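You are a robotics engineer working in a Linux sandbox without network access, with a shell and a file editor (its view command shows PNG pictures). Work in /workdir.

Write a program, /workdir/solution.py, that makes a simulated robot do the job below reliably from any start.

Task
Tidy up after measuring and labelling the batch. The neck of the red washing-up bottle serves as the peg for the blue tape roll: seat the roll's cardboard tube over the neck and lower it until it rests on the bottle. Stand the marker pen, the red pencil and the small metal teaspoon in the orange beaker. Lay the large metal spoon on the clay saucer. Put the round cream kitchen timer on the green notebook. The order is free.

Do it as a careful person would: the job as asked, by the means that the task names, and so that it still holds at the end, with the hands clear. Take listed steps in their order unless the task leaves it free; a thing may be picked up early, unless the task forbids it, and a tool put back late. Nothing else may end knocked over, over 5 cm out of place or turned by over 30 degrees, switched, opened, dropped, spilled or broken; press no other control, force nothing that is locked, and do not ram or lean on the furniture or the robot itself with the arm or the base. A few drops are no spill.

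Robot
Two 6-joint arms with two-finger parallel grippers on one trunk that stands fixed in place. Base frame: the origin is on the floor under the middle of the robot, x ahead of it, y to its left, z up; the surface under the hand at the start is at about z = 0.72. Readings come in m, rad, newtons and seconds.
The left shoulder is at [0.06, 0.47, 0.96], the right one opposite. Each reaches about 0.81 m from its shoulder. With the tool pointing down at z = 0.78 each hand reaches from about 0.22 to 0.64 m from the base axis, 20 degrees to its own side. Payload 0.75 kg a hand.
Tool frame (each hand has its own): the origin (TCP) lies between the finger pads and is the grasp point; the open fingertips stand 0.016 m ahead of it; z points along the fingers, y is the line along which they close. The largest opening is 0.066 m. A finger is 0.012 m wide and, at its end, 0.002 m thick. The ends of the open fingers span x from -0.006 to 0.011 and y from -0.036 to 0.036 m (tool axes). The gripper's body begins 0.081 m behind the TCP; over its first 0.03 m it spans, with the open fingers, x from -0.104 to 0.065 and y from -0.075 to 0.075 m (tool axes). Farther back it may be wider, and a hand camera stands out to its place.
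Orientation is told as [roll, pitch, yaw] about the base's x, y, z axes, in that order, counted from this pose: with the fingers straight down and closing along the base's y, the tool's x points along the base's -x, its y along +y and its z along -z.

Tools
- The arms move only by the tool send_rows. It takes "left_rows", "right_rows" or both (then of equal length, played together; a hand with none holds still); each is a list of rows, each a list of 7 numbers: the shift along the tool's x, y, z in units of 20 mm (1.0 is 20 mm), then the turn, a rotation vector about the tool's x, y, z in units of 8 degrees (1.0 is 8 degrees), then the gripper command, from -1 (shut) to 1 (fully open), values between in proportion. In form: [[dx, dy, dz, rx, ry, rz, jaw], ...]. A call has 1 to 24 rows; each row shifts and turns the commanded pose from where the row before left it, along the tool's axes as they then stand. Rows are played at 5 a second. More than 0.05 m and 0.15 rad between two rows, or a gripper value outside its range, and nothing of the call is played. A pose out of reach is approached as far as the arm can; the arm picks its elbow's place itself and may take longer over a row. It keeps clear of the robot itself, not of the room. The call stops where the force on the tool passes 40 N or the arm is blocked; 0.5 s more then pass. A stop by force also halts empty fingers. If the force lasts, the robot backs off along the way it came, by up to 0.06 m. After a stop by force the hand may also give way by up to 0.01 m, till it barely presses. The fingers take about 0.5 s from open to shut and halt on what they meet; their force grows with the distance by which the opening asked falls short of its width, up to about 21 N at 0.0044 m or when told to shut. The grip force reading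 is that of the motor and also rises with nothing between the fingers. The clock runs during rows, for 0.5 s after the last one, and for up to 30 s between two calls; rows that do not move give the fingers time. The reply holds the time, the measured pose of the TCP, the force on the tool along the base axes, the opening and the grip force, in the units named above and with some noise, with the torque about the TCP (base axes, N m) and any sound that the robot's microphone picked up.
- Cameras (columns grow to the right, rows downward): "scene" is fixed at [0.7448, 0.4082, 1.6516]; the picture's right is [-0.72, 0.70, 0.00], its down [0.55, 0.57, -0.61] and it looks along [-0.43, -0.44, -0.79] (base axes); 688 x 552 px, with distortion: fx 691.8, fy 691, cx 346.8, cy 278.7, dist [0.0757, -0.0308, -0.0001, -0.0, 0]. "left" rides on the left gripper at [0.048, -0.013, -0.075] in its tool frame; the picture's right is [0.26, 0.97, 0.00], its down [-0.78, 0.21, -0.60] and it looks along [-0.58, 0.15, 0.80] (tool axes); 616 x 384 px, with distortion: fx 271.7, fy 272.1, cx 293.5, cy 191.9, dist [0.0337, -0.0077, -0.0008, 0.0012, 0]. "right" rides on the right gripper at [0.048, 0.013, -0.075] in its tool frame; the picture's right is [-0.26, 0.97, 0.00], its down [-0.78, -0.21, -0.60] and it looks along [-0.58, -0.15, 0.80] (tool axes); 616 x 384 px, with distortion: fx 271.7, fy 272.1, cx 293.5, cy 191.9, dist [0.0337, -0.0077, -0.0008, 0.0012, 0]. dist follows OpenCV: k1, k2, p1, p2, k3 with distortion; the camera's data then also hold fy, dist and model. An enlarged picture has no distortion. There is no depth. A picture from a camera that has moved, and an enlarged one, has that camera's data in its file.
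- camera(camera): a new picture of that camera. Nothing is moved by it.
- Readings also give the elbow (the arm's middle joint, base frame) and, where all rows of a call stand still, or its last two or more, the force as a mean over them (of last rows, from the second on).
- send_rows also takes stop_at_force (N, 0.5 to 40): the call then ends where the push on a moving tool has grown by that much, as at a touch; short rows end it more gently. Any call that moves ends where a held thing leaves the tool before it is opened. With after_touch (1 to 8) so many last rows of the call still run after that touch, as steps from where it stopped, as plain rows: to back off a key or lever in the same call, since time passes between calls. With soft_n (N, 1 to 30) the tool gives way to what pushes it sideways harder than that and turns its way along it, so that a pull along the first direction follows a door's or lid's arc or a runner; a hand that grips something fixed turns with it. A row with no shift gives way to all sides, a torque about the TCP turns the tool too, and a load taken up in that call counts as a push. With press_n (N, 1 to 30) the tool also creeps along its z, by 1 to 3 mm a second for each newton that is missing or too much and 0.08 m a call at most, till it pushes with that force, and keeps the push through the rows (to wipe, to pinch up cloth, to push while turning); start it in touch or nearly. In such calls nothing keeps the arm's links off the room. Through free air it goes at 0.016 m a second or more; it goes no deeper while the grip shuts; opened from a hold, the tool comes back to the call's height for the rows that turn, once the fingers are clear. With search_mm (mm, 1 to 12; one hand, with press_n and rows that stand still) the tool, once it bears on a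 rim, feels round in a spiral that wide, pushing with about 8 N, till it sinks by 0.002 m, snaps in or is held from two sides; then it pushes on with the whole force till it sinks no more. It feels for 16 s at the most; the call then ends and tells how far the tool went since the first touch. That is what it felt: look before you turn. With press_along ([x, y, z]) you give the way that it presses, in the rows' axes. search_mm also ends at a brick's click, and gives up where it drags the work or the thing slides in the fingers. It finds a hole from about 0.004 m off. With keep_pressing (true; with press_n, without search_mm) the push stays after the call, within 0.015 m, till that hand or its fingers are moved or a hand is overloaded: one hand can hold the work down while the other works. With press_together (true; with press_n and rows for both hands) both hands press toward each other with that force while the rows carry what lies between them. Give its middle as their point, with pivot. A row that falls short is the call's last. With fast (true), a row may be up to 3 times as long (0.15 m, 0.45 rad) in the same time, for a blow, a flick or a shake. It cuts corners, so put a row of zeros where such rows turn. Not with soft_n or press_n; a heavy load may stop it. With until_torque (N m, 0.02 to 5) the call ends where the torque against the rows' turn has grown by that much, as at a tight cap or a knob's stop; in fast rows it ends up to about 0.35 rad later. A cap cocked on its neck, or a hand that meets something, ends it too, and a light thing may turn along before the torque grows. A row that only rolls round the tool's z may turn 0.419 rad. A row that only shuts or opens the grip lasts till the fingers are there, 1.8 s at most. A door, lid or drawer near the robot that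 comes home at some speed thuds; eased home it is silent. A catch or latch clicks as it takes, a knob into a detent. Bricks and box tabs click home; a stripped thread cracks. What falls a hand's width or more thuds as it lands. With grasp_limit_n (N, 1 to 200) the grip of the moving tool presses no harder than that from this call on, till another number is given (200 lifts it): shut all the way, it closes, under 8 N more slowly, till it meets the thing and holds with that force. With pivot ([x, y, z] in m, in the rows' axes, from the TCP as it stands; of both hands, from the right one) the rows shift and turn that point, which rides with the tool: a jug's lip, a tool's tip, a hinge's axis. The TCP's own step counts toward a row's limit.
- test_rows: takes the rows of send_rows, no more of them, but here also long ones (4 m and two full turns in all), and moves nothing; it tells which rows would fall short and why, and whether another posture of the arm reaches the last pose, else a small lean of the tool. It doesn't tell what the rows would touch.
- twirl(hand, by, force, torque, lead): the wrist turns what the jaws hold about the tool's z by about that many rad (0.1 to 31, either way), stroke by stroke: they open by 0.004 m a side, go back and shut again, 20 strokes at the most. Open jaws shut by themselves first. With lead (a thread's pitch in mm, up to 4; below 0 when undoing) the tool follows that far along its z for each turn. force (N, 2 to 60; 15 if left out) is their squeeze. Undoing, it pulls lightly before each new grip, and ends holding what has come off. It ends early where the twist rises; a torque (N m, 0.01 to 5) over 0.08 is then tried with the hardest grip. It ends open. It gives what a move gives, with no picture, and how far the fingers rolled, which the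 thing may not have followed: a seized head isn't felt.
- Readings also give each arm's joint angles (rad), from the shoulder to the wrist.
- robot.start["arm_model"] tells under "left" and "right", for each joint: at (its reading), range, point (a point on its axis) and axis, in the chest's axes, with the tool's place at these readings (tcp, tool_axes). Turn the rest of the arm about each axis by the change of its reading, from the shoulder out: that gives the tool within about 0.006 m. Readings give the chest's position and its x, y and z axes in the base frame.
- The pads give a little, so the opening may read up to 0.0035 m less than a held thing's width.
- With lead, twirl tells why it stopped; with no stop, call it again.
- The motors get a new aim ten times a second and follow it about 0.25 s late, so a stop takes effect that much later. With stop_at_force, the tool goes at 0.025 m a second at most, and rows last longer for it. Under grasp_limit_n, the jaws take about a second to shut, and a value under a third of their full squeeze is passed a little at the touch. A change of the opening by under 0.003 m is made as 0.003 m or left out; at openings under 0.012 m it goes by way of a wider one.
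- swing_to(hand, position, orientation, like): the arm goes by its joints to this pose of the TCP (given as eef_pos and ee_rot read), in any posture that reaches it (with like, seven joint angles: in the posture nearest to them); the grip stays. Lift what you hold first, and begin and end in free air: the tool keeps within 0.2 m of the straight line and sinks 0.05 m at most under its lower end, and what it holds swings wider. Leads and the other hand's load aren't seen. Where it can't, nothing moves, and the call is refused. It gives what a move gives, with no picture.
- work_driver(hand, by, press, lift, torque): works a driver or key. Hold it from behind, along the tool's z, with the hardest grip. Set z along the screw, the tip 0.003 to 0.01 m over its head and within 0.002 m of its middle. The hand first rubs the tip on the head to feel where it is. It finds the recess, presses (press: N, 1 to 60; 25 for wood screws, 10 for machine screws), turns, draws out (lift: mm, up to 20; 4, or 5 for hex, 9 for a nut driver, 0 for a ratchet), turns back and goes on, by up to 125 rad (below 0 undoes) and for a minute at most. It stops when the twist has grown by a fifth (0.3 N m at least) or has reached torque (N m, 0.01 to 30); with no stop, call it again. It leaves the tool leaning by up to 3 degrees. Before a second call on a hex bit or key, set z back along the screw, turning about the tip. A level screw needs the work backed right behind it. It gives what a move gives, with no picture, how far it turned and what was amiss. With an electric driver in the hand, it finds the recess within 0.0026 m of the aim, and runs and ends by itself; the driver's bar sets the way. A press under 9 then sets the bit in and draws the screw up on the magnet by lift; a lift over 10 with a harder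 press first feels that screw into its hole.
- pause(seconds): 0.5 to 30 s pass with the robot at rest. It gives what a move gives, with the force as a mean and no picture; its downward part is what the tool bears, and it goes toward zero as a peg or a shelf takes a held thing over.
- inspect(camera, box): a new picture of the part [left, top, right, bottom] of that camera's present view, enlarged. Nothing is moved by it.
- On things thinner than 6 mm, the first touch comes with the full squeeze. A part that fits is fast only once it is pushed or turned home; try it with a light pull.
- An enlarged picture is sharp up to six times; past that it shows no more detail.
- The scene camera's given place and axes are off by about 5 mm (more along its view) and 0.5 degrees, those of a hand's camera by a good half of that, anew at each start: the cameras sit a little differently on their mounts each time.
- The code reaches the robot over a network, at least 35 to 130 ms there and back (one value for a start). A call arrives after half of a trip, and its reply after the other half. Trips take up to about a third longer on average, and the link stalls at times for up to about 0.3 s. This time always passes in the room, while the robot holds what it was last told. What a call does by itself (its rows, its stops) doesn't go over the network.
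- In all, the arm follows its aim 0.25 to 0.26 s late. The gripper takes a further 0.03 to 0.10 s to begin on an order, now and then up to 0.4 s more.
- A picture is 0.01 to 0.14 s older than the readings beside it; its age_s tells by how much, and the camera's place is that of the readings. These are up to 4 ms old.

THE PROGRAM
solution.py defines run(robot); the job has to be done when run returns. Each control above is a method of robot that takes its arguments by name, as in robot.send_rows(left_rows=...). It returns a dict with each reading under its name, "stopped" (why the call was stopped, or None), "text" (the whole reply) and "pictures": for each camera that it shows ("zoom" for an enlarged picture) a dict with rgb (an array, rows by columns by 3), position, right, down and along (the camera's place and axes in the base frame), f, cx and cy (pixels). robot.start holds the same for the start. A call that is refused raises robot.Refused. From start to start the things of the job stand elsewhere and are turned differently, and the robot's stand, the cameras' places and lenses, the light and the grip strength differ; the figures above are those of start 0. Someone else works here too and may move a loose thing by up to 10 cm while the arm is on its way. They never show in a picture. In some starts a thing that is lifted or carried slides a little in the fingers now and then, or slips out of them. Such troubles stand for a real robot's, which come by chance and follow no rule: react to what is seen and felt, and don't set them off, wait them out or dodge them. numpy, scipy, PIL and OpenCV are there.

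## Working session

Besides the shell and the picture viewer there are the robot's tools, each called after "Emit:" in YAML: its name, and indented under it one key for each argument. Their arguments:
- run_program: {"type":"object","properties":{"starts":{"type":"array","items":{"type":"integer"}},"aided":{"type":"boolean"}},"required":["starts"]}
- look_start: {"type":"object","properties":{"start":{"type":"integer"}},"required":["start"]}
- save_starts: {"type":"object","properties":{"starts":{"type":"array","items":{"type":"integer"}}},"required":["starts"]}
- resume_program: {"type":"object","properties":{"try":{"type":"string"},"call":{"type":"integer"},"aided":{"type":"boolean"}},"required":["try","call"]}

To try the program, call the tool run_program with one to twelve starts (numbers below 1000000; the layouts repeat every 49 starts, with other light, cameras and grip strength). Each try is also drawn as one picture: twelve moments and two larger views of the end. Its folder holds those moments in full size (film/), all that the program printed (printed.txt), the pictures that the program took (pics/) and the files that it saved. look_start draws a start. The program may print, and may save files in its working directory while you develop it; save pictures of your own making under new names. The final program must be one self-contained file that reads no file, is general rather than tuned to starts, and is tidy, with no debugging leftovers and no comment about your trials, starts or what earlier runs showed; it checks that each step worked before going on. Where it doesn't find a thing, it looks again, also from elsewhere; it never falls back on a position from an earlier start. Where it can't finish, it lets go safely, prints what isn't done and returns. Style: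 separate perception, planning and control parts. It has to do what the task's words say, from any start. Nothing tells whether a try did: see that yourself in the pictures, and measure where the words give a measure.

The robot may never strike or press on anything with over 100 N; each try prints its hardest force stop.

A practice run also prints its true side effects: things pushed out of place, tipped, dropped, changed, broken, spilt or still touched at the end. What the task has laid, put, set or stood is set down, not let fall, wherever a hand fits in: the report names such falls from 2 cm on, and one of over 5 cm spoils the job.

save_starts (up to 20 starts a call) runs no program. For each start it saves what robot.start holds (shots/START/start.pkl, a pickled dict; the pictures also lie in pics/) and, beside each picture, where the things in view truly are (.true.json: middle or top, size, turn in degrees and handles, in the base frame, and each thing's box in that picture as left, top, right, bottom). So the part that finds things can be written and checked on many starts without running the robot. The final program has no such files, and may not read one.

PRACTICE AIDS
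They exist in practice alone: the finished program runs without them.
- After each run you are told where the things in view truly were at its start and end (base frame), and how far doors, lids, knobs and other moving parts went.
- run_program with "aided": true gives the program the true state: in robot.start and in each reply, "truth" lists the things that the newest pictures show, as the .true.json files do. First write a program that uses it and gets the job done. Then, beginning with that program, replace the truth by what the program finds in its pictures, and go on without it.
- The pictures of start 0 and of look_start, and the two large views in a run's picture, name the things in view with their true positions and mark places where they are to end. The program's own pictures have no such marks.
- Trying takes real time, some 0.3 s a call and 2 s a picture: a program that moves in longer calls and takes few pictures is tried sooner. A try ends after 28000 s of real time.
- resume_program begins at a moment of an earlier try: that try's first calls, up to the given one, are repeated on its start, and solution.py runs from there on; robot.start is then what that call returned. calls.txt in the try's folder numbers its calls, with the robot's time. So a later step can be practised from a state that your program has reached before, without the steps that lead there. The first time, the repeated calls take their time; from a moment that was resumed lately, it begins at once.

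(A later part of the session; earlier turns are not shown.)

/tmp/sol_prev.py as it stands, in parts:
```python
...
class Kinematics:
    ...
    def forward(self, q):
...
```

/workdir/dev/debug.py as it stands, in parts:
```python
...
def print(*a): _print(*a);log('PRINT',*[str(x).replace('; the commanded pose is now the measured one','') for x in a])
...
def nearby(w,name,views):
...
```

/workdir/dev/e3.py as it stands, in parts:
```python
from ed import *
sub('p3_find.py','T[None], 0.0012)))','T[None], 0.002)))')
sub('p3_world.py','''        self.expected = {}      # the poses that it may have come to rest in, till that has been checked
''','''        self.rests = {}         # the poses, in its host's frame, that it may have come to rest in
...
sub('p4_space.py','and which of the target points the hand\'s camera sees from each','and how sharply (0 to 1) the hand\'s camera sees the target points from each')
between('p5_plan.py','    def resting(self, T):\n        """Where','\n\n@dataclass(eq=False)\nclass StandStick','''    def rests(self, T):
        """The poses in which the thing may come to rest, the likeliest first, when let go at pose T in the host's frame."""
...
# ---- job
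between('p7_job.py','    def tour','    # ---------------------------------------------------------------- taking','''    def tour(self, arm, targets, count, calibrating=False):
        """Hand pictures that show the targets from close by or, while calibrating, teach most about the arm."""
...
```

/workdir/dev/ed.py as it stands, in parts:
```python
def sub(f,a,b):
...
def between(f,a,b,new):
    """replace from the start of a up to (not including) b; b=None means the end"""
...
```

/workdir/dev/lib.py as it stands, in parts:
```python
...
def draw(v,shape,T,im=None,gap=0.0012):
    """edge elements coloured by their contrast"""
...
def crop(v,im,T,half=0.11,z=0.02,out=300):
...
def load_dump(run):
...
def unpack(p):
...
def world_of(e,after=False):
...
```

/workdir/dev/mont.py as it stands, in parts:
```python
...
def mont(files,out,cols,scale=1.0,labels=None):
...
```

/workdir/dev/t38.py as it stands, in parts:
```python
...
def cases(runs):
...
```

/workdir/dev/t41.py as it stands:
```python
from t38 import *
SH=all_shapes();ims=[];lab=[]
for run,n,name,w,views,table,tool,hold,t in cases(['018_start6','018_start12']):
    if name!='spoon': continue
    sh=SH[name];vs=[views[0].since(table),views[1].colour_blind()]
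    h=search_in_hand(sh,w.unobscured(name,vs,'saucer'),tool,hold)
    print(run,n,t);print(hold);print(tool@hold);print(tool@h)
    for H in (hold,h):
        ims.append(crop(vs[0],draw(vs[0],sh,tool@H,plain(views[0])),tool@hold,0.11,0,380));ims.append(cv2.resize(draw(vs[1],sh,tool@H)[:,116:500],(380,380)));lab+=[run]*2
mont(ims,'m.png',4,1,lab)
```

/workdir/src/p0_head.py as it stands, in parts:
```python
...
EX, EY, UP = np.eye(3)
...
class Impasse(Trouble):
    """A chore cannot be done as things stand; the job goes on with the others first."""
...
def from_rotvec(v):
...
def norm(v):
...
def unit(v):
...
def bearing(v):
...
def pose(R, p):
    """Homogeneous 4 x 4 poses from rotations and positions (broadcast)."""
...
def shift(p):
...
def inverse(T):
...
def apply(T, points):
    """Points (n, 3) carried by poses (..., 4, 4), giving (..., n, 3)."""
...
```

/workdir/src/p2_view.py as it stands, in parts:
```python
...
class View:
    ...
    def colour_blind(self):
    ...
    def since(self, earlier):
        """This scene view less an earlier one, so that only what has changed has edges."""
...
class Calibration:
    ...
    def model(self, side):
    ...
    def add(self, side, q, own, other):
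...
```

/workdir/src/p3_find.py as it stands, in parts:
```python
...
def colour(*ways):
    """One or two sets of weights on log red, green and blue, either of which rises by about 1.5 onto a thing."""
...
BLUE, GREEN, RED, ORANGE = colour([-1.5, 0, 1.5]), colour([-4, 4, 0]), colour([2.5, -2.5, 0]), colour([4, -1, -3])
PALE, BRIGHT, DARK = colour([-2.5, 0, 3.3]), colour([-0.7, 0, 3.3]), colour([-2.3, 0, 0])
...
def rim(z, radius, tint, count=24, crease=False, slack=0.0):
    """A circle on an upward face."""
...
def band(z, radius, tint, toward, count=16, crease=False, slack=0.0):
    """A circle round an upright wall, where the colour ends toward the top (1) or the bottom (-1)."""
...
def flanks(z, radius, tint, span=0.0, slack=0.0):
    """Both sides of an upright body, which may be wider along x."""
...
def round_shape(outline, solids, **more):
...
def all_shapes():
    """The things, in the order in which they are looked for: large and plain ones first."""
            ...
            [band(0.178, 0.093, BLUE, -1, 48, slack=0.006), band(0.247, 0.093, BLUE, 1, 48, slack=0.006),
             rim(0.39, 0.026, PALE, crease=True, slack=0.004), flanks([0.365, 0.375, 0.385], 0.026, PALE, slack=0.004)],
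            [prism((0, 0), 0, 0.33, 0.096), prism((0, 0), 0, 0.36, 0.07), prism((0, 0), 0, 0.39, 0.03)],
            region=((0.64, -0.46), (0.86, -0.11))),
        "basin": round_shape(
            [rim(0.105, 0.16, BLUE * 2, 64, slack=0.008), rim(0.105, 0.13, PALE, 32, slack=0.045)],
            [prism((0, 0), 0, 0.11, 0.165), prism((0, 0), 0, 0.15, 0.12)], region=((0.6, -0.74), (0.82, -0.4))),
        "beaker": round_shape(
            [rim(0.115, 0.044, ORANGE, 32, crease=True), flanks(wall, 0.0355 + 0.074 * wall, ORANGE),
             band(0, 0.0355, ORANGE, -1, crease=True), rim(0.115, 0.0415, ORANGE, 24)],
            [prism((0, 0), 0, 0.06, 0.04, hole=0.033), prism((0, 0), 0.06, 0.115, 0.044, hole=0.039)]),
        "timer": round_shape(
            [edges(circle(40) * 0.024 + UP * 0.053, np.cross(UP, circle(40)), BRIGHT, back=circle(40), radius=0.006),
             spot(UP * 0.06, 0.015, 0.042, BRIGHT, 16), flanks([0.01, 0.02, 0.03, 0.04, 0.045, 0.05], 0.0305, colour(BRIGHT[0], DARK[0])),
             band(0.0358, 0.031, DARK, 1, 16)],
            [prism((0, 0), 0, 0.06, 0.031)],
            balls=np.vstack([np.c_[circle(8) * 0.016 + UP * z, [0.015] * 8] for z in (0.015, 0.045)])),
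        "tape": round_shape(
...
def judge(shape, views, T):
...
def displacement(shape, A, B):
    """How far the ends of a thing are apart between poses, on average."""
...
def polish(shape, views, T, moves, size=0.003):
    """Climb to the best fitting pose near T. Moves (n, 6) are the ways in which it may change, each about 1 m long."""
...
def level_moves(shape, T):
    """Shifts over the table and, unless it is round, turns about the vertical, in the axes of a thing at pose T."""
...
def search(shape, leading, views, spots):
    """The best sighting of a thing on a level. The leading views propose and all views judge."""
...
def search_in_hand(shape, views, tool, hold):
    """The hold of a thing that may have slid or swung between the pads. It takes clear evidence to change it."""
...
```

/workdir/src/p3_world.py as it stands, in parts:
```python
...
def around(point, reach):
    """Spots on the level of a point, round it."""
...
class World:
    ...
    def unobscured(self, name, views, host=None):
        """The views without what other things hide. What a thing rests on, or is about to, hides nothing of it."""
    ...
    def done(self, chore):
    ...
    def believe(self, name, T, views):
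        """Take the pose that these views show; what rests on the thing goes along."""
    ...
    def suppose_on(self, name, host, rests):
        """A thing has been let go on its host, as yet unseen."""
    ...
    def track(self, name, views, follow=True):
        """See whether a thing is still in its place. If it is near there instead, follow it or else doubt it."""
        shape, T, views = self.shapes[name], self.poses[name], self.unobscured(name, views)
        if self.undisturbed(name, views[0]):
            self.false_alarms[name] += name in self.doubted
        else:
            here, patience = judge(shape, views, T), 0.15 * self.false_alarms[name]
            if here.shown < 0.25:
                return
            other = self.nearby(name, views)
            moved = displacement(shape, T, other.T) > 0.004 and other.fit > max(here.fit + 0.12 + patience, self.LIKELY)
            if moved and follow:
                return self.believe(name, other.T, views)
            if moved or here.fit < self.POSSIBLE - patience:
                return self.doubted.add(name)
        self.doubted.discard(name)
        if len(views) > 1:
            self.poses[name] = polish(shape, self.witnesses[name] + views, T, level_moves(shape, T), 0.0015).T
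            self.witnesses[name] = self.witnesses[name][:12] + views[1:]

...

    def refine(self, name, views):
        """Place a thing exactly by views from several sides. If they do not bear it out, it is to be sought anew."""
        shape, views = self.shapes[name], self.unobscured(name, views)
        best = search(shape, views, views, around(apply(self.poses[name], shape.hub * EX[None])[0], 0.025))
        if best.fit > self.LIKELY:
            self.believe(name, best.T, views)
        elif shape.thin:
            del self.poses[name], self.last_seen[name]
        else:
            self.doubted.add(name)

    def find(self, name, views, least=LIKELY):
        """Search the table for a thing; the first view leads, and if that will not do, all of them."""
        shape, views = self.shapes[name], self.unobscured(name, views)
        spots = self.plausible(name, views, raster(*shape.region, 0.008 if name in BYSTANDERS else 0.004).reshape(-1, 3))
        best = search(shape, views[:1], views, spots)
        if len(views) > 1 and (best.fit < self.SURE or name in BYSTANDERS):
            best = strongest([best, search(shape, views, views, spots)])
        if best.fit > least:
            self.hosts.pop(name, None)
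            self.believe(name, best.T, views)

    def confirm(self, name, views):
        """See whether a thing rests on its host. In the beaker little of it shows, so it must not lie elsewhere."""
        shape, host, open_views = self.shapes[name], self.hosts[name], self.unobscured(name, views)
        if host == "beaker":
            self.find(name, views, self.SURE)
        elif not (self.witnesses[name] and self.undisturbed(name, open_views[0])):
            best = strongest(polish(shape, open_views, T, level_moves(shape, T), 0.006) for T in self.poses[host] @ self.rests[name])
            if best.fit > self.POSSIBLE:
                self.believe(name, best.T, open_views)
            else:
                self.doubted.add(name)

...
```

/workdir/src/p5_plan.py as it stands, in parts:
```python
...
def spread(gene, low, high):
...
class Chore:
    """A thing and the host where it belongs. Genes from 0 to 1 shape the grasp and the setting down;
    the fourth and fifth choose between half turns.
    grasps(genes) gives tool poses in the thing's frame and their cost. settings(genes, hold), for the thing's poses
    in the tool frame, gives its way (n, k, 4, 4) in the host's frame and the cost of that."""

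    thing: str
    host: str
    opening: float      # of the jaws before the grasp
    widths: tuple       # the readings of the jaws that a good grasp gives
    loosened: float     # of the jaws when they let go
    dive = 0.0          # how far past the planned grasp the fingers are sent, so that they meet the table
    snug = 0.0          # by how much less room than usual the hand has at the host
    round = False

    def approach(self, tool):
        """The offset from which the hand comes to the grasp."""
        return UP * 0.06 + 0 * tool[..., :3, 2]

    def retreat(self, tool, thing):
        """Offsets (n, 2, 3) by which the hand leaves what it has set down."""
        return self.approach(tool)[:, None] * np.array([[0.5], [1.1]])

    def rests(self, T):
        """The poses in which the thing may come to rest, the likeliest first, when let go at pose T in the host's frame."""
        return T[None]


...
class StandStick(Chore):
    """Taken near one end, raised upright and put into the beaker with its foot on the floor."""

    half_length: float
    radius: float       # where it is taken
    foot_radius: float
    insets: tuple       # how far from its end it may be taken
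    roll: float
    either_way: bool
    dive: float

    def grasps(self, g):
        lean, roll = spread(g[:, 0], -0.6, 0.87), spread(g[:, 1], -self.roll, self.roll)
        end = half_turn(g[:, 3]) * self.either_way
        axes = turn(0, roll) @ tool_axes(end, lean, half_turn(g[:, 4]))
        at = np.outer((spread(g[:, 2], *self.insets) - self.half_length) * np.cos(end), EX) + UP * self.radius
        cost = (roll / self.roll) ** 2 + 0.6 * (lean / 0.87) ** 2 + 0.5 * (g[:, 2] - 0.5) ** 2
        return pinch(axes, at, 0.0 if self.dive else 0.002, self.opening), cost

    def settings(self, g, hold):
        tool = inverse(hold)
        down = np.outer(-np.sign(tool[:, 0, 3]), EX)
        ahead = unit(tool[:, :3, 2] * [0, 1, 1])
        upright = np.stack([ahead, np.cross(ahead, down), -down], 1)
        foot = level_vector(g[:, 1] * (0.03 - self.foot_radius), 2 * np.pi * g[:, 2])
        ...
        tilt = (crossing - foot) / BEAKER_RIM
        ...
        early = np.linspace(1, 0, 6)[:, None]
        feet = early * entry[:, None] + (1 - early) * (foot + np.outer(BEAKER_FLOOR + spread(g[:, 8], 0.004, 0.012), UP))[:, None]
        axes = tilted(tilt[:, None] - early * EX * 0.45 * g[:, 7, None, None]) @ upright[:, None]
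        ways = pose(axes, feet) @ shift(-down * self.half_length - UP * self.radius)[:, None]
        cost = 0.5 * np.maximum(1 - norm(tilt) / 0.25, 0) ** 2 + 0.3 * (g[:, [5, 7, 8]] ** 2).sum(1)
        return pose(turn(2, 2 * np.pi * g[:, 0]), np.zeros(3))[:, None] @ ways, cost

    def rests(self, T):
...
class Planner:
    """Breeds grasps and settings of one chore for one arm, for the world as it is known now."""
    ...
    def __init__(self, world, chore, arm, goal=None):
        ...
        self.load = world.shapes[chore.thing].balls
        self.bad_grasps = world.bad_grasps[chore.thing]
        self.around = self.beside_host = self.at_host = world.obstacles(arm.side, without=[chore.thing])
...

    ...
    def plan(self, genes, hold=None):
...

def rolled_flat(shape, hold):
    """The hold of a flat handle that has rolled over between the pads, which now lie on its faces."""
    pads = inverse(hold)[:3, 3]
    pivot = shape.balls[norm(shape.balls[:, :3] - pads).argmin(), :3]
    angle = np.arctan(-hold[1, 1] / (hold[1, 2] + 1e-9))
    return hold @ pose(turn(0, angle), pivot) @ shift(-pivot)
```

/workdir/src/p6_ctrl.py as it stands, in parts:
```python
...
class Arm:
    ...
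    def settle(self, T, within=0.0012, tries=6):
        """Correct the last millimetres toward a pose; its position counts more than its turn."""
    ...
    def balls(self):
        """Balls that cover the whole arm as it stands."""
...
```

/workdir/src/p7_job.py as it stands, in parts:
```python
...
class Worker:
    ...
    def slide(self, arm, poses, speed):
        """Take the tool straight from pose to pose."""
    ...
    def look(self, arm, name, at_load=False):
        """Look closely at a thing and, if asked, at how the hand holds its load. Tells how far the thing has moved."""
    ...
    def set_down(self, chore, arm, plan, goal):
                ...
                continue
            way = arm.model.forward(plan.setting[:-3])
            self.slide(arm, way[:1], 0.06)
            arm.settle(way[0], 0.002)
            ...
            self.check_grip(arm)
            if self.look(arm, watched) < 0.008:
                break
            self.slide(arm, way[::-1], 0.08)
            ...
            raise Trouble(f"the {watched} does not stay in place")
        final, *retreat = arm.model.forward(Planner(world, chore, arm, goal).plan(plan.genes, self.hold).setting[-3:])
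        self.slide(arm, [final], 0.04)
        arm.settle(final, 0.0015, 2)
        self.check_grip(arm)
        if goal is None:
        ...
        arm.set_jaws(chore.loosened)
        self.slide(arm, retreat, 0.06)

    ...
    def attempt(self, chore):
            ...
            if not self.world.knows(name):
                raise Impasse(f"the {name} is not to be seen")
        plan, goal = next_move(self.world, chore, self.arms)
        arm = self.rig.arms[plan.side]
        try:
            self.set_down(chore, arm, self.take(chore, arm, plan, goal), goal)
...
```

View /workdir/dev/m.png

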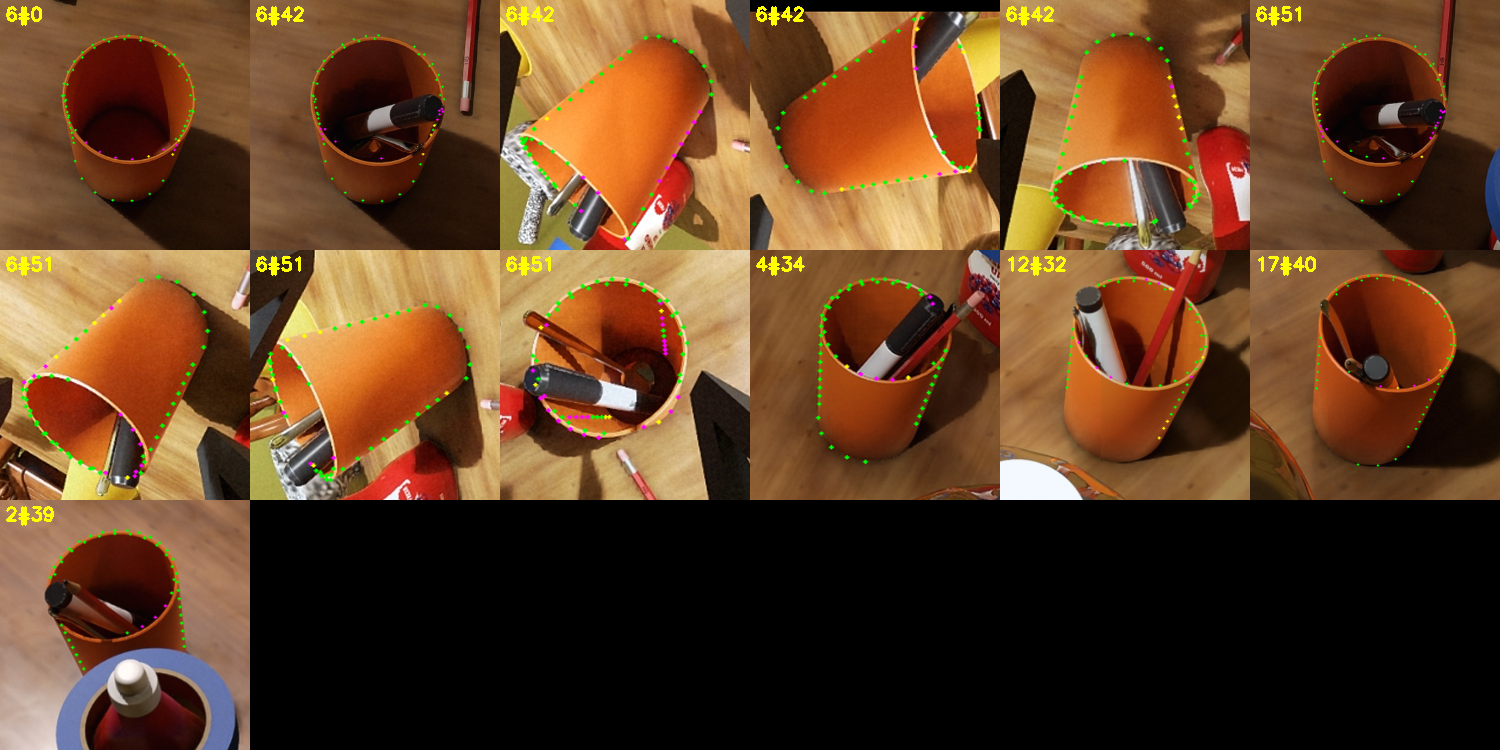

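```bash
cd /workdir/dev && cat > t43.py <<'E'
from lib import *
wall = np.linspace(0.01, 0.105, 10)
def mk(o,f,i,w=wall): return round_shape([rim(0.115, 0.044, o, 32, crease=True), flanks(w, 0.0355 + 0.074 * w, f),band(0, 0.0355, f, -1, crease=True), rim(0.115, 0.0415, i, 24)],all_shapes()['beaker'].solids)
O=ORANGE[0];L=[2.5,0,0]
V=[mk(ORANGE,ORANGE,ORANGE),mk(ORANGE,ORANGE,colour(O,DARK[0]*1.5)),mk(colour(O,L),colour(O,L),colour(O,DARK[0]*1.5)),mk(colour(O,L),colour(O*1.5,L),colour(O*1.5,DARK[0]*1.5))]
for run,ns in (('018_start6',[0,31,38,42,47,51,57]),('018_start4',[1,31,34]),('018_start12',[1,31,32]),('018_start17',[40]),('013_start3',[34])):
    D=load_dump(run)
    for n in ns:
        e=D[n];w=world_of(e,True);w.doubted=set();vs=w.unobscured('beaker',[unpack(p) for p in e['views'][:4]]);out=[]
        for sh in V:
            T=w.poses['beaker'];s=search(sh,vs,vs,around(T[:3,3],0.03));sp=around(T[:3,3],0.2);sp=sp[norm(sp-T[:3,3])>0.04]
            f=search(sh,vs[:1],vs,sp);out.append('%.2f d%2.0f f%.2f'%(s.fit,1000*norm(s.T[:3,3]-T[:3,3]),f.fit))
        print(run,n,len(vs),' | '.join(out))
E
python t43.py
```

```text
018_start6 0 1 0.79 d11 f0.34 | 0.85 d11 f0.42 | 0.89 d11 f0.47 | 0.92 d11 f0.43
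018_start6 31 1 0.48 d 1 f0.30 | 0.72 d 1 f0.37 | 0.74 d 1 f0.32 | 0.77 d 1 f0.33
018_start6 38 2 0.50 d 3 f0.32 | 0.74 d 2 f0.34 | 0.78 d 2 f0.35 | 0.81 d 2 f0.39
018_start6 42 4 0.54 d 0 f0.18 | 0.67 d 2 f0.18 | 0.76 d 2 f0.23 | 0.82 d 2 f0.29
018_start6 47 2 0.40 d18 f0.31 | 0.55 d19 f0.32 | 0.67 d19 f0.32 | 0.69 d19 f0.34
018_start6 51 4 0.48 d 2 f0.16 | 0.56 d 2 f0.29 | 0.68 d 2 f0.38 | 0.72 d 2 f0.31
018_start6 57 2 0.56 d 1 f0.34 | 0.78 d 1 f0.37 | 0.82 d 1 f0.45 | 0.85 d 1 f0.37
018_start4 1 1 0.78 d 1 f0.30 | 0.78 d 1 f0.24 | 0.84 d 1 f0.28 | 0.90 d 1 f0.31
018_start4 31 2 0.56 d 0 f0.40 | 0.70 d11 f0.43 | 0.76 d12 f0.50 | 0.79 d12 f0.54
018_start4 34 1 0.64 d 0 f0.33 | 0.74 d 0 f0.33 | 0.78 d 1 f0.32 | 0.84 d 0 f0.35
018_start12 1 1 0.75 d 0 f0.29 | 0.75 d 0 f0.32 | 0.84 d 1 f0.33 | 0.89 d 1 f0.37
018_start12 31 2 0.63 d 2 f0.36 | 0.77 d 2 f0.39 | 0.82 d 2 f0.40 | 0.85 d 1 f0.44
018_start12 32 1 0.68 d 0 f0.33 | 0.70 d 0 f0.35 | 0.81 d 2 f0.37 | 0.87 d 1 f0.43
018_start17 40 1 0.72 d 1 f0.28 | 0.80 d 1 f0.28 | 0.87 d 1 f0.32 | 0.90 d 1 f0.38
013_start3 34 1 0.88 d 2 f0.49 | 0.92 d 1 f0.49 | 0.92 d 1 f0.55 | 0.95 d 2 f0.57
```

```bash
cd /workdir/dev && python - <<'E'
from ed import *
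sub('p3_find.py','''    wall = np.linspace(0.01, 0.105, 10)
''','''    wall, lit, deep = np.linspace(0.01, 0.105, 10), colour(ORANGE[0], -DARK[0]), colour(ORANGE[0], 1.5 * DARK[0])
''')
sub('p3_find.py','''            [rim(0.115, 0.044, ORANGE, 32, crease=True), flanks(wall, 0.0355 + 0.074 * wall, ORANGE),
             band(0, 0.0355, ORANGE, -1, crease=True), rim(0.115, 0.0415, ORANGE, 24)],''','''            [rim(0.115, 0.044, lit, 32, crease=True), flanks(wall, 0.0355 + 0.074 * wall, lit),
             band(0, 0.0355, lit, -1, crease=True), rim(0.115, 0.0415, deep, 24)],''')
between('p5_plan.py','def rolled_flat',None,'''def rolled_flat(shape, hold):
    """The hold of a flat handle that has rolled over between the pads, which now lie on its faces."""
    gripped = shape.balls[np.argsort(norm(shape.balls[:, :3] - inverse(hold)[:3, 3]))[:3], :3]
    face = unit(UP - EX * np.polyfit(gripped[:, 0], gripped[:, 2], 1)[0])
    pad = hold[1, :3] * np.copysign(1, hold[1, :3] @ face)
    roll = from_rotvec(unit(np.cross(face, pad)) * np.arccos(min(face @ pad, 1)))
    return hold @ pose(roll, gripped[0]) @ shift(-gripped[0])
''')
sub('p3_world.py','''            other = self.nearby(name, views)
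            moved = displacement(shape, T, other.T) > 0.004 and other.fit > max(here.fit + 0.12 + patience, self.LIKELY)
''','''            other = self.nearby(name, views)
            here = other if displacement(shape, T, other.T) < 0.004 and other.fit > here.fit else here
            moved = other.fit > max(here.fit + 0.12 + patience, self.LIKELY)
''')
sub('p3_world.py','''        self.bad_grasps =''','''        self.suspected = {}     # the hosts of things that seem to have missed them
        self.bad_grasps =''')
between('p3_world.py','    def refine','    def find','''    def refine(self, name, views):
        """Place a thing exactly by views from several sides. If they do not bear it out, the sighting was false."""
        shape, views, host = self.shapes[name], self.unobscured(name, views), self.suspected.pop(name, None)
        best = search(shape, views, views, around(apply(self.poses[name], shape.hub * EX[None])[0], 0.025))
        if best.fit > (self.SURE if host else self.LIKELY):
            self.believe(name, best.T, views)
        elif host:
            self.suppose_on(name, host, self.rests[name])
        elif shape.thin:
            del self.poses[name], self.last_seen[name]
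        else:
            self.doubted.add(name)

''')
sub('p3_world.py','''            self.find(name, views, self.SURE)
''','''            self.find(name, views, self.SURE)
            if name not in self.hosts:
                self.suspected[name] = host
''')
sub('p7_job.py','''                raise Impasse(f"the {name} is not to be seen")
''','''                raise Impasse(f"the {name} is not to be seen")
        if self.world.done(chore):
            return
''')
sub('p7_job.py','''            way = arm.model.forward(plan.setting[:-3])
''','''            *way, final, first, second = arm.model.forward(plan.setting)
''')
sub('p7_job.py','''            if self.look(arm, watched) < 0.008:
''','''            if self.look(arm, watched) < chore.play:
''')
sub('p7_job.py','''        final, *retreat = arm.model.forward(Planner(world, chore, arm, goal).plan(plan.genes, self.hold).setting[-3:])
        self.slide(arm, [final], 0.04)
        arm.settle(final, 0.0015, 2)
''','''        self.slide(arm, [final], 0.04)
''')
sub('p7_job.py','self.slide(arm, retreat, 0.06)','self.slide(arm, [first, second], 0.06)')
sub('p5_plan.py','''    round = False
''','''    play = 0.008        # how far the host may give way while the thing is lowered
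    round = False
''')
sub('p5_plan.py','''    either_way: bool
    dive: float
''','''    either_way: bool
    dive: float
    play = 0.028
''')
sub('p5_plan.py','spread(g[:, 8], 0.004, 0.012)','spread(g[:, 8], 0.006, 0.014)')
sub('p5_plan.py','''        cost = 0.5 * np.maximum(1 - norm(tilt) / 0.25, 0) ** 2 + 0.3 * (g[:, [5, 7, 8]] ** 2).sum(1)
''','''        rolling = (norm(foot + crossing) / 0.04) ** 2 * self.either_way
        cost = 0.5 * np.maximum(1 - norm(tilt) / 0.25, 0) ** 2 + 0.4 * rolling + 0.3 * (g[:, [5, 7, 8]] ** 2).sum(1)
''')
E
cd .. && ./build.sh dev/debug.py && python -c "import solution" ; rm -f log.txt; cd dev; python t41.py >/dev/null
```

```text
2176 solution.py
```

View /workdir/dev/m.png

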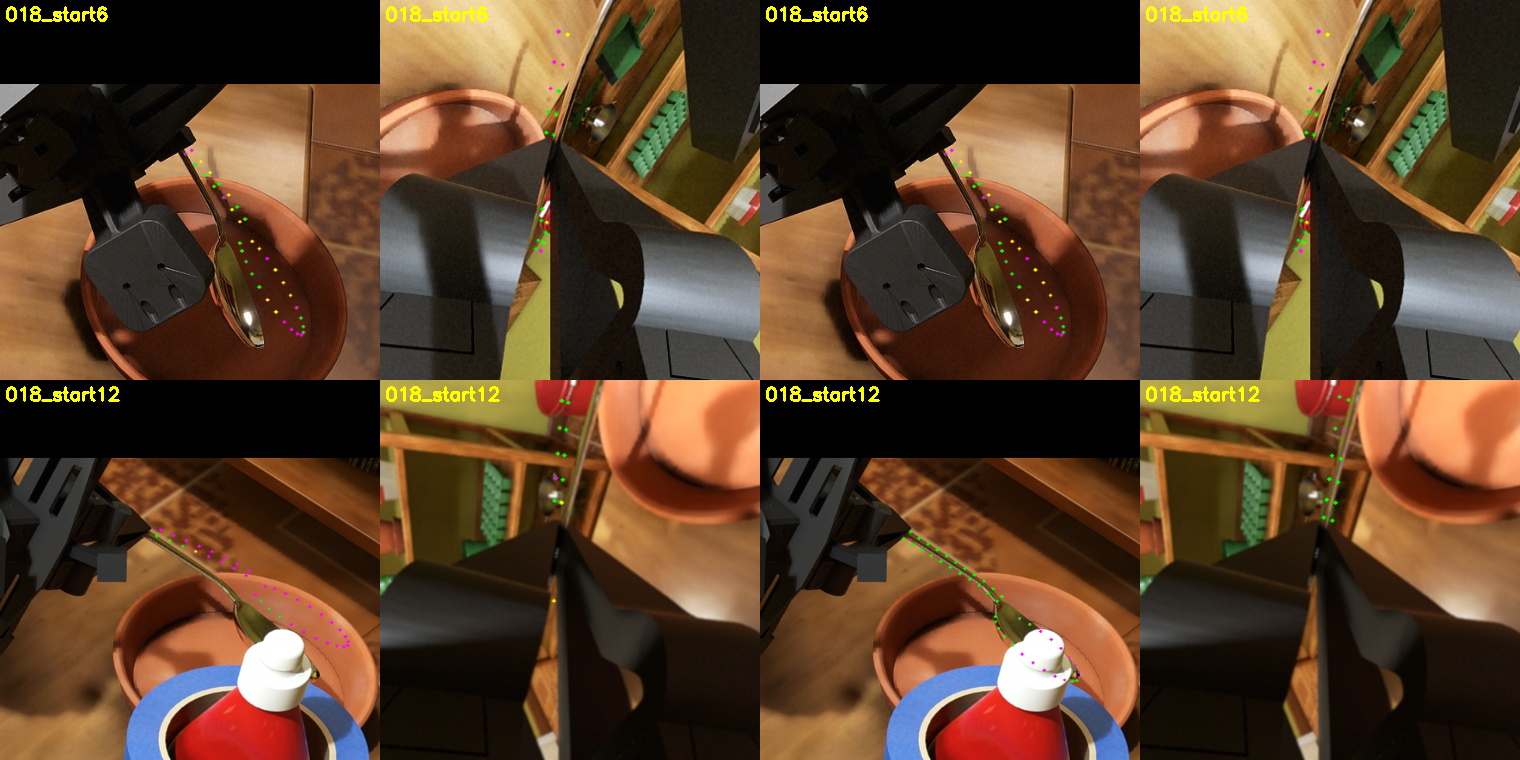

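```bash
cd /workdir/dev && cat > t41.py <<'E'
from t38 import *
SH=all_shapes()
for run,n,name,w,views,table,tool,hold,t in cases(['018_start6','018_start12']):
    if name!='spoon': continue
    sh=SH[name];vs=w.unobscured(name,[views[0].since(table),views[1].colour_blind()],'saucer')
    h1=rolled_flat(sh,hold);h2=search_in_hand(sh,vs,tool,h1)
    print(run,[('%.2f'%judge(sh,vs,tool@h).fit,np.round(1000*(apply(tool@h,UP[None]*0.0085)[0]-t['centre']))) for h in (hold,h1,rolled_flat(sh,h1),h2)])
E
python t41.py
```

```text
018_start6 [('0.35', array([-4.,  3., -1.])), ('0.79', array([-2., -1., -4.])), ('0.79', array([-2., -1., -4.])), ('0.90', array([-3., -3., -4.]))]
018_start12 [('0.16', array([-4.,  8.,  2.])), ('0.54', array([-4.,  5., -4.])), ('0.54', array([-4.,  5., -4.])), ('0.92', array([-8.,  1., -4.]))]
```

Emit:
run_program:
  starts: [0,1,7,8]
  aided: true

```text
start 0: the program ran to its end; ended at 443 s after 288 calls; force stops 0; side effects: none; picture: runs/019_start0/film.png
truly, at the start (base frame, m): kitchen timer middle [0.396, -0.296, 0.737], turned 14.0 degrees; notebook middle [0.363, -0.448, 0.726], turned -98.0 degrees; spoon middle [0.273, 0.081, 0.729], turned 95.0 degrees; plant saucer middle [0.42, 0.24, 0.734], turned -90.0 degrees; marker pen middle [0.369, -0.088, 0.729], turned -144.0 degrees; orange beaker middle [0.55, -0.12, 0.778], turned -90.0 degrees; pencil middle [0.479, -0.114, 0.724], turned -87.0 degrees; teaspoon middle [0.379, -0.212, 0.727], turned 165.0 degrees; masking tape middle [0.393, 0.06, 0.732], turned -103.0 degrees; washing-up liquid middle [0.597, -0.007, 0.832], turned -125.0 degrees; dial middle [0.396, -0.296, 0.768], turned to 0.0 degrees (shut 0.0, open 355.0)
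truly, at the end (base frame, m): kitchen timer middle [0.363, -0.453, 0.75], turned 16.0 degrees; notebook middle [0.363, -0.448, 0.726], turned -98.0 degrees; spoon middle [0.422, 0.199, 0.746], turned 95.0 degrees; plant saucer middle [0.42, 0.24, 0.734], turned -90.0 degrees; marker pen middle [0.549, -0.113, 0.787], turned 52.0 degrees; orange beaker middle [0.551, -0.119, 0.778], turned -90.0 degrees; pencil middle [0.562, -0.119, 0.804], turned 66.0 degrees; teaspoon middle [0.565, -0.108, 0.789], turned -142.0 degrees; masking tape middle [0.594, -0.006, 0.861], turned -154.0 degrees; washing-up liquid middle [0.597, -0.007, 0.832], turned -125.0 degrees; dial middle [0.363, -0.453, 0.781], turned to 0.0 degrees (shut 0.0, open 355.0)
truly, parts that move: dial turns from 0 (shut) to 355 (open) degrees: 0 at the start, 0 to 0 on the way, 0 at the end

start 1: the program ran to its end; ended at 717 s after 503 calls; force stops 0; side effects: none; picture: runs/019_start1/film.png
truly, at the start (base frame, m): kitchen timer middle [0.533, -0.183, 0.737], turned 143.0 degrees; notebook middle [0.307, -0.311, 0.726], turned -62.0 degrees; spoon middle [0.237, 0.1, 0.729], turned -78.0 degrees; plant saucer middle [0.42, 0.34, 0.734], turned -90.0 degrees; marker pen middle [0.418, 0.051, 0.729], turned 11.0 degrees; orange beaker middle [0.579, 0.025, 0.778], turned 36.0 degrees; pencil middle [0.366, -0.04, 0.724], turned 7.0 degrees; teaspoon middle [0.322, -0.116, 0.727], turned 15.0 degrees; masking tape middle [0.383, 0.179, 0.732], turned -11.0 degrees; washing-up liquid middle [0.591, 0.235, 0.832], turned -136.0 degrees; dial middle [0.533, -0.183, 0.768], turned to 0.0 degrees (shut 0.0, open 355.0); big vinegar bottle middle [0.731, -0.207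, 0.913], turned -46.0 degrees
truly, at the end (base frame, m): kitchen timer middle [0.309, -0.312, 0.75], turned -154.0 degrees; notebook middle [0.307, -0.311, 0.726], turned -62.0 degrees; spoon middle [0.424, 0.381, 0.746], turned -67.0 degrees; plant saucer middle [0.42, 0.34, 0.734], turned -90.0 degrees; marker pen middle [0.576, 0.016, 0.787], turned 4.0 degrees; orange beaker middle [0.582, 0.029, 0.778], turned 35.0 degrees; pencil middle [0.575, 0.048, 0.799], turned -117.0 degrees; teaspoon middle [0.587, 0.038, 0.786], turned -151.0 degrees; masking tape middle [0.592, 0.236, 0.858], turned 113.0 degrees; washing-up liquid middle [0.594, 0.236, 0.832], turned -137.0 degrees; dial middle [0.309, -0.312, 0.781], turned to 0.0 degrees (shut 0.0, open 355.0)
truly, parts that move: dial turns from 0 (shut) to 355 (open) degrees: 0 at the start, 0 to 0 on the way, 0 at the end
the left arm was stopped: stopped in row 1 (left hand): the held thing left the tool; the commanded pose is now the measured one
the left arm has no way to move the tape
the left arm has no way to move the tape

start 7: the program ran to its end; ended at 563 s after 420 calls; force stops 0; side effects: none; picture: runs/019_start7/film.png
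truly, at the start (base frame, m): kitchen timer middle [0.536, -0.259, 0.737], turned -126.0 degrees; notebook middle [0.306, -0.359, 0.726], turned 88.0 degrees; spoon middle [0.241, 0.138, 0.729], turned -68.0 degrees; plant saucer middle [0.396, 0.258, 0.734], turned -88.0 degrees; marker pen middle [0.267, -0.052, 0.729], turned -145.0 degrees; orange beaker middle [0.491, -0.099, 0.778], turned 66.0 degrees; pencil middle [0.309, -0.158, 0.724], turned -2.0 degrees; teaspoon middle [0.388, -0.205, 0.727], turned 170.0 degrees; masking tape middle [0.389, 0.08, 0.732], turned -18.0 degrees; washing-up liquid middle [0.634, 0.097, 0.832], turned -15.0 degrees; dial middle [0.536, -0.259, 0.768], turned to 0.0 degrees (shut 0.0, open 355.0)
truly, at the end (base frame, m): kitchen timer middle [0.307, -0.356, 0.75], turned -40.0 degrees; notebook middle [0.306, -0.359, 0.726], turned 88.0 degrees; spoon middle [0.371, 0.293, 0.747], turned -56.0 degrees; plant saucer middle [0.396, 0.258, 0.734], turned -88.0 degrees; marker pen middle [0.489, -0.096, 0.788], turned -88.0 degrees; orange beaker middle [0.491, -0.098, 0.778], turned 66.0 degrees; pencil middle [0.495, -0.101, 0.807], turned 155.0 degrees; teaspoon middle [0.487, -0.082, 0.789], turned -93.0 degrees; masking tape middle [0.633, 0.097, 0.86], turned 55.0 degrees; washing-up liquid middle [0.634, 0.097, 0.832], turned -15.0 degrees; dial middle [0.307, -0.356, 0.781], turned to 0.2 degrees (shut 0.0, open 355.0)
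truly, parts that move: dial turns from 0 (shut) to 355 (open) degrees: 0 at the start, 0 to 0.2 on the way, 0.2 at the end
the spoon is not where it was
the right arm was stopped: stopped in row 6 (right hand): the held thing left the tool; the commanded pose is now the measured one

start 8: the program ran to its end; ended at 696 s after 490 calls; force stops 0; side effects: none; picture: runs/019_start8/film.png
truly, at the start (base frame, m): kitchen timer middle [0.472, -0.186, 0.737], turned -175.0 degrees; notebook middle [0.345, -0.325, 0.726], turned -88.0 degrees; spoon middle [0.26, 0.18, 0.729], turned -90.0 degrees; plant saucer middle [0.376, 0.35, 0.734], turned 89.0 degrees; marker pen middle [0.367, 0.074, 0.729], turned -10.0 degrees; orange beaker middle [0.552, 0.028, 0.778], turned -1.0 degrees; pencil middle [0.372, -0.073, 0.724], turned 93.0 degrees; teaspoon middle [0.474, -0.092, 0.727], turned 155.0 degrees; masking tape middle [0.4, 0.173, 0.732], turned -179.0 degrees; washing-up liquid middle [0.5, 0.183, 0.832], turned 90.0 degrees; dial middle [0.472, -0.186, 0.768], turned to 0.0 degrees (shut 0.0, open 355.0)
truly, at the end (base frame, m): kitchen timer middle [0.346, -0.328, 0.75], turned 127.0 degrees; notebook middle [0.345, -0.325, 0.726], turned -88.0 degrees; spoon middle [0.341, 0.328, 0.746], turned 31.0 degrees; plant saucer middle [0.376, 0.35, 0.734], turned 89.0 degrees; marker pen middle [0.558, 0.055, 0.791], turned -163.0 degrees; orange beaker middle [0.552, 0.03, 0.778], turned -1.0 degrees; pencil middle [0.546, 0.045, 0.8], turned 80.0 degrees; teaspoon middle [0.563, 0.038, 0.788], turned -138.0 degrees; masking tape middle [0.497, 0.183, 0.861], turned 169.0 degrees; washing-up liquid middle [0.5, 0.183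, 0.832], turned 90.0 degrees; dial middle [0.346, -0.328, 0.781], turned to 0.0 degrees (shut 0.0, open 355.0)
truly, parts that move: dial turns from 0 (shut) to 355 (open) degrees: 0 at the start, 0 to 0 on the way, 0 at the end
the left arm has no way to move the tape
the left arm has no way to move the tape
the left arm has no way to move the tape
```

```bash
cd /workdir; tail -qn1 runs/019_start*/log.txt; grep -E "tape|bottle|PRINT|in hand" runs/019_start1/log.txt | cut -c1-170 | head -50; echo; grep -E "tape|bottle|PRINT|in hand" runs/019_start8/log.txt | cut -c1-170 | head -50
```

```text
 532 end, calls 288 MB 537
 813 end, calls 503 MB 625
 680 end, calls 420 MB 504
 796 end, calls 490 MB 517
 184   #4 in hand 0.90 resid 0,-2,-0 tilt-0 -> shift -3,0,-0 swing -4 resid 1,-2,-2 tilt-3
 212 PLAN tape  left 1.8 [0.22 0.89 0.96]
 239 PRINT the left arm was stopped: stopped in row 1 (left hand): the held thing left the tool
 252   #9 track tape here 0.06/0.7 other 0.85 by 13 at 374,185,0 yaw 0 moved 13.2  true 373,187,12 yaw 40.0 tilt 0
 280   #10 refine tape s 0.87/2.3 at 374,185,0 yaw 0 moved 0.1  
 282 PLAN tape  left 1.8 [0.23 0.89 0.77]
 314   #13 in hand 0.96 resid -3,2,0 tilt+0 -> shift -2,-3,-1 swing -0 resid 0,-1,0 tilt+0
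 315 PLAN tape  none
 315 PRINT the left arm has no way to move the tape
 320 PLAN tape  none
 325 PLAN tape  none
 328 PLAN tape relay left 0.0 [0.63 0.83 0.41]
 336   #14 in hand 0.95 resid 1,-1,-0 tilt+1
 379   #16 refine tape s 0.82/2.3 at 374,184,0 yaw 0 moved 0.5  
 381 PLAN tape  left 1.8 [0.23 0.89 0.46]
 410   #19 in hand 0.95 resid -2,1,-1 tilt-0 -> shift -2,-3,-1 swing 1 resid 2,-1,-0 tilt+0
 411   #19 track bottle here 0.42/0.3 other 0.76 by 8 at 593,234,0 yaw 54 moved 8.0  true 591,235,112 yaw -136.0 tilt 0
 412 PLAN tape  none
 412 PRINT the left arm has no way to move the tape
 417 PLAN tape  none
 421 PLAN tape  none
 424 PLAN tape relay left 0.0 [0.43 0.19 0.36]
 430   #20 in hand 0.95 resid 2,2,-0 tilt+2
 452   #21 track bottle here 0.51/0.9 other 0.57 by 3 at 593,234,0 yaw 54 moved 0.0  
 475   #22 refine bottle s 0.71/2.5 at 591,230,0 yaw 100 moved 30.5  true 591,235,112 yaw -136.0 tilt 0
 495   #23 refine tape s 0.85/2.2 at 374,185,0 yaw 0 moved 1.0  
 496 PLAN tape  left 1.7 [0.14 0.11 0.38]
 524   #26 in hand 0.96 resid -2,-1,1 tilt+1 -> shift -1,2,1 swing -0 resid 0,1,3 tilt+1
 547   #28 confirm tape 0.65 at 591,231,128 yaw 100 moved 0.7  
 575   #31 in hand 0.85 resid 1,0,0 tilt+3 -> shift -1,-1,1 swing 1 resid 2,1,2 tilt+2
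 626   #36 in hand 0.97 resid -0,-1,-1 tilt+0 -> shift -2,0,-1 swing -0 resid 1,0,0 tilt+1
 682   #41 in hand 0.86 resid -2,1,0 tilt+1 -> shift -2,1,2 swing 0 resid -2,-1,-1 tilt+2
 762   #47 in hand 0.91 resid 1,0,1 tilt+0 -> shift 3,-1,0 swing 1 resid 1,1,3 tilt+1

 174   #4 in hand 0.94 resid -0,-4,0 tilt-0
 198 PLAN tape  left 1.7 [0.22 0.88 0.48]
 206   #7 track tape here 0.89/1.2 other 0.89 by 0 at 397,174,0 yaw 0 moved 0.1  
 211   #8 track tape here 0.89/1.1 other 0.89 by 0 at 397,174,0 yaw 0 moved 0.0  
 229   #9 in hand 0.98 resid -3,-1,1 tilt-0 -> shift -1,-3,-1 swing 0 resid -0,-1,0 tilt-0
 229   #9 track bottle at 498,183,0 yaw 91 moved 2.7  
 230 PLAN tape  none
 230 PRINT the left arm has no way to move the tape
 235 PLAN tape  none
 240 PLAN tape  none
 243 PLAN tape relay left 0.0 [0.63 0.33 0.73]
 252   #10 in hand 0.97 resid 1,-1,-1 tilt+1
 273   #11 track tape here 0.75/0.7 other 0.82 by 3 at 397,174,0 yaw 0 moved 0.0  
 303   #12 refine tape s 0.76/2.2 at 396,172,0 yaw 0 moved 2.3  
 305 PLAN tape  left 1.7 [0.21 0.89 0.79]
 313   #13 track tape here 0.89/1.1 other 0.89 by 0 at 396,172,0 yaw 0 moved 0.0  
 319   #14 track tape here 0.89/1.1 other 0.89 by 0 at 396,172,0 yaw 0 moved 0.0  
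 338   #15 in hand 0.99 resid -2,-0,-0 tilt+1 -> shift -1,-2,0 swing 3 resid 1,0,1 tilt-2
 339 PLAN tape  none
 339 PRINT the left arm has no way to move the tape
 343 PLAN tape  none
 347 PLAN tape  none
 350 PLAN tape relay left 0.0 [0.17 0.46 0.2 ]
 359   #16 in hand 0.97 resid 1,-1,0 tilt+2
 400   #18 refine tape s 0.78/2.1 at 396,173,0 yaw 0 moved 0.6  
 402 PLAN tape  left 1.7 [0.21 0.89 0.81]
 410   #19 track tape here 0.89/1.2 other 0.89 by 0 at 396,172,0 yaw 0 moved 0.1  
 415   #20 track tape here 0.88/1.2 other 0.88 by 0 at 396,172,0 yaw 0 moved 0.1  
 432   #21 in hand 0.99 resid -3,-1,1 tilt+0 -> shift -2,-3,-0 swing 2 resid 0,-1,2 tilt-1
 433 PLAN tape  none
 433 PRINT the left arm has no way to move the tape
 437 PLAN tape  none
 441 PLAN tape  none
 444 PLAN tape relay left 0.0 [0.17 0.16 0.89]
 452   #22 in hand 0.98 resid 1,-2,1 tilt+0 -> shift 0,-0,-2 swing -2 resid 1,-1,-0 tilt-1
 502   #24 refine tape s 0.73/2.2 at 397,171,0 yaw 0 moved 1.2  
 503 PLAN tape  left 1.7 [0.22 0.88 0.05]
 512   #25 track tape here 0.89/1.2 other 0.89 by 0 at 397,171,0 yaw 0 moved 0.0  
 518   #26 track tape here 0.89/1.2 other 0.89 by 0 at 397,171,0 yaw 0 moved 0.0  
 536   #27 in hand 0.99 resid -1,0,0 tilt-0 -> shift -1,-2,1 swing 2 resid 1,-0,1 tilt-1
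 556   #29 confirm tape 0.79 at 495,183,128 yaw 91 moved 3.0  
 585   #32 in hand 0.93 resid -2,-0,1 tilt+0
 641   #37 in hand 0.86 resid 2,-2,2 tilt+0 -> shift -1,-1,-1 swing 1 resid 2,-1,-0 tilt+1
 694   #42 in hand 0.97 resid -1,1,0 tilt-0
 741   #47 in hand 0.93 resid 1,-2,1 tilt-0 -> shift -3,1,1 swing 1 resid 1,-4,-2 tilt+1
```

```bash
cd /workdir/dev && cat > t44.py <<'E'
from lib import *
import sys
SH=all_shapes();sh=SH['bottle'];ims=[];lab=[]
D=load_dump('019_start1');e=D[22];w=world_of(e);w.doubted=set();vs=w.unobscured('bottle',[unpack(p) for p in e['views'][:4]])
T0=D[3]['poses']['bottle'];T1=e['after']['bottle']
for T in (T0,T1):
    T=polish(sh,vs,T,level_moves(sh,T)[:2]).T
    print(T[:3,3],np.degrees(bearing(T[:3,0])),'%.2f'%judge(sh,vs,T).evidence,[('%.2f/%.2f'%(judge(sh,[v],T).fit,judge(sh,[v],T).shown)) for v in vs])
    for v in vs: ims.append(crop(v,draw(v,sh,T,gap=0.002),T,0.14,0.11,380));lab.append('')
mont(ims,'m.png',4,1,lab)
E
python t44.py
```

```text
[0.592 0.231 0.72 ] 42.62717714518309 0.99 ['0.46/0.87', '0.79/0.56', '0.81/0.55', '0.83/0.56']
[0.591 0.231 0.72 ] 99.66952116843468 1.07 ['0.56/0.87', '0.78/0.56', '0.78/0.53', '0.85/0.56']
```

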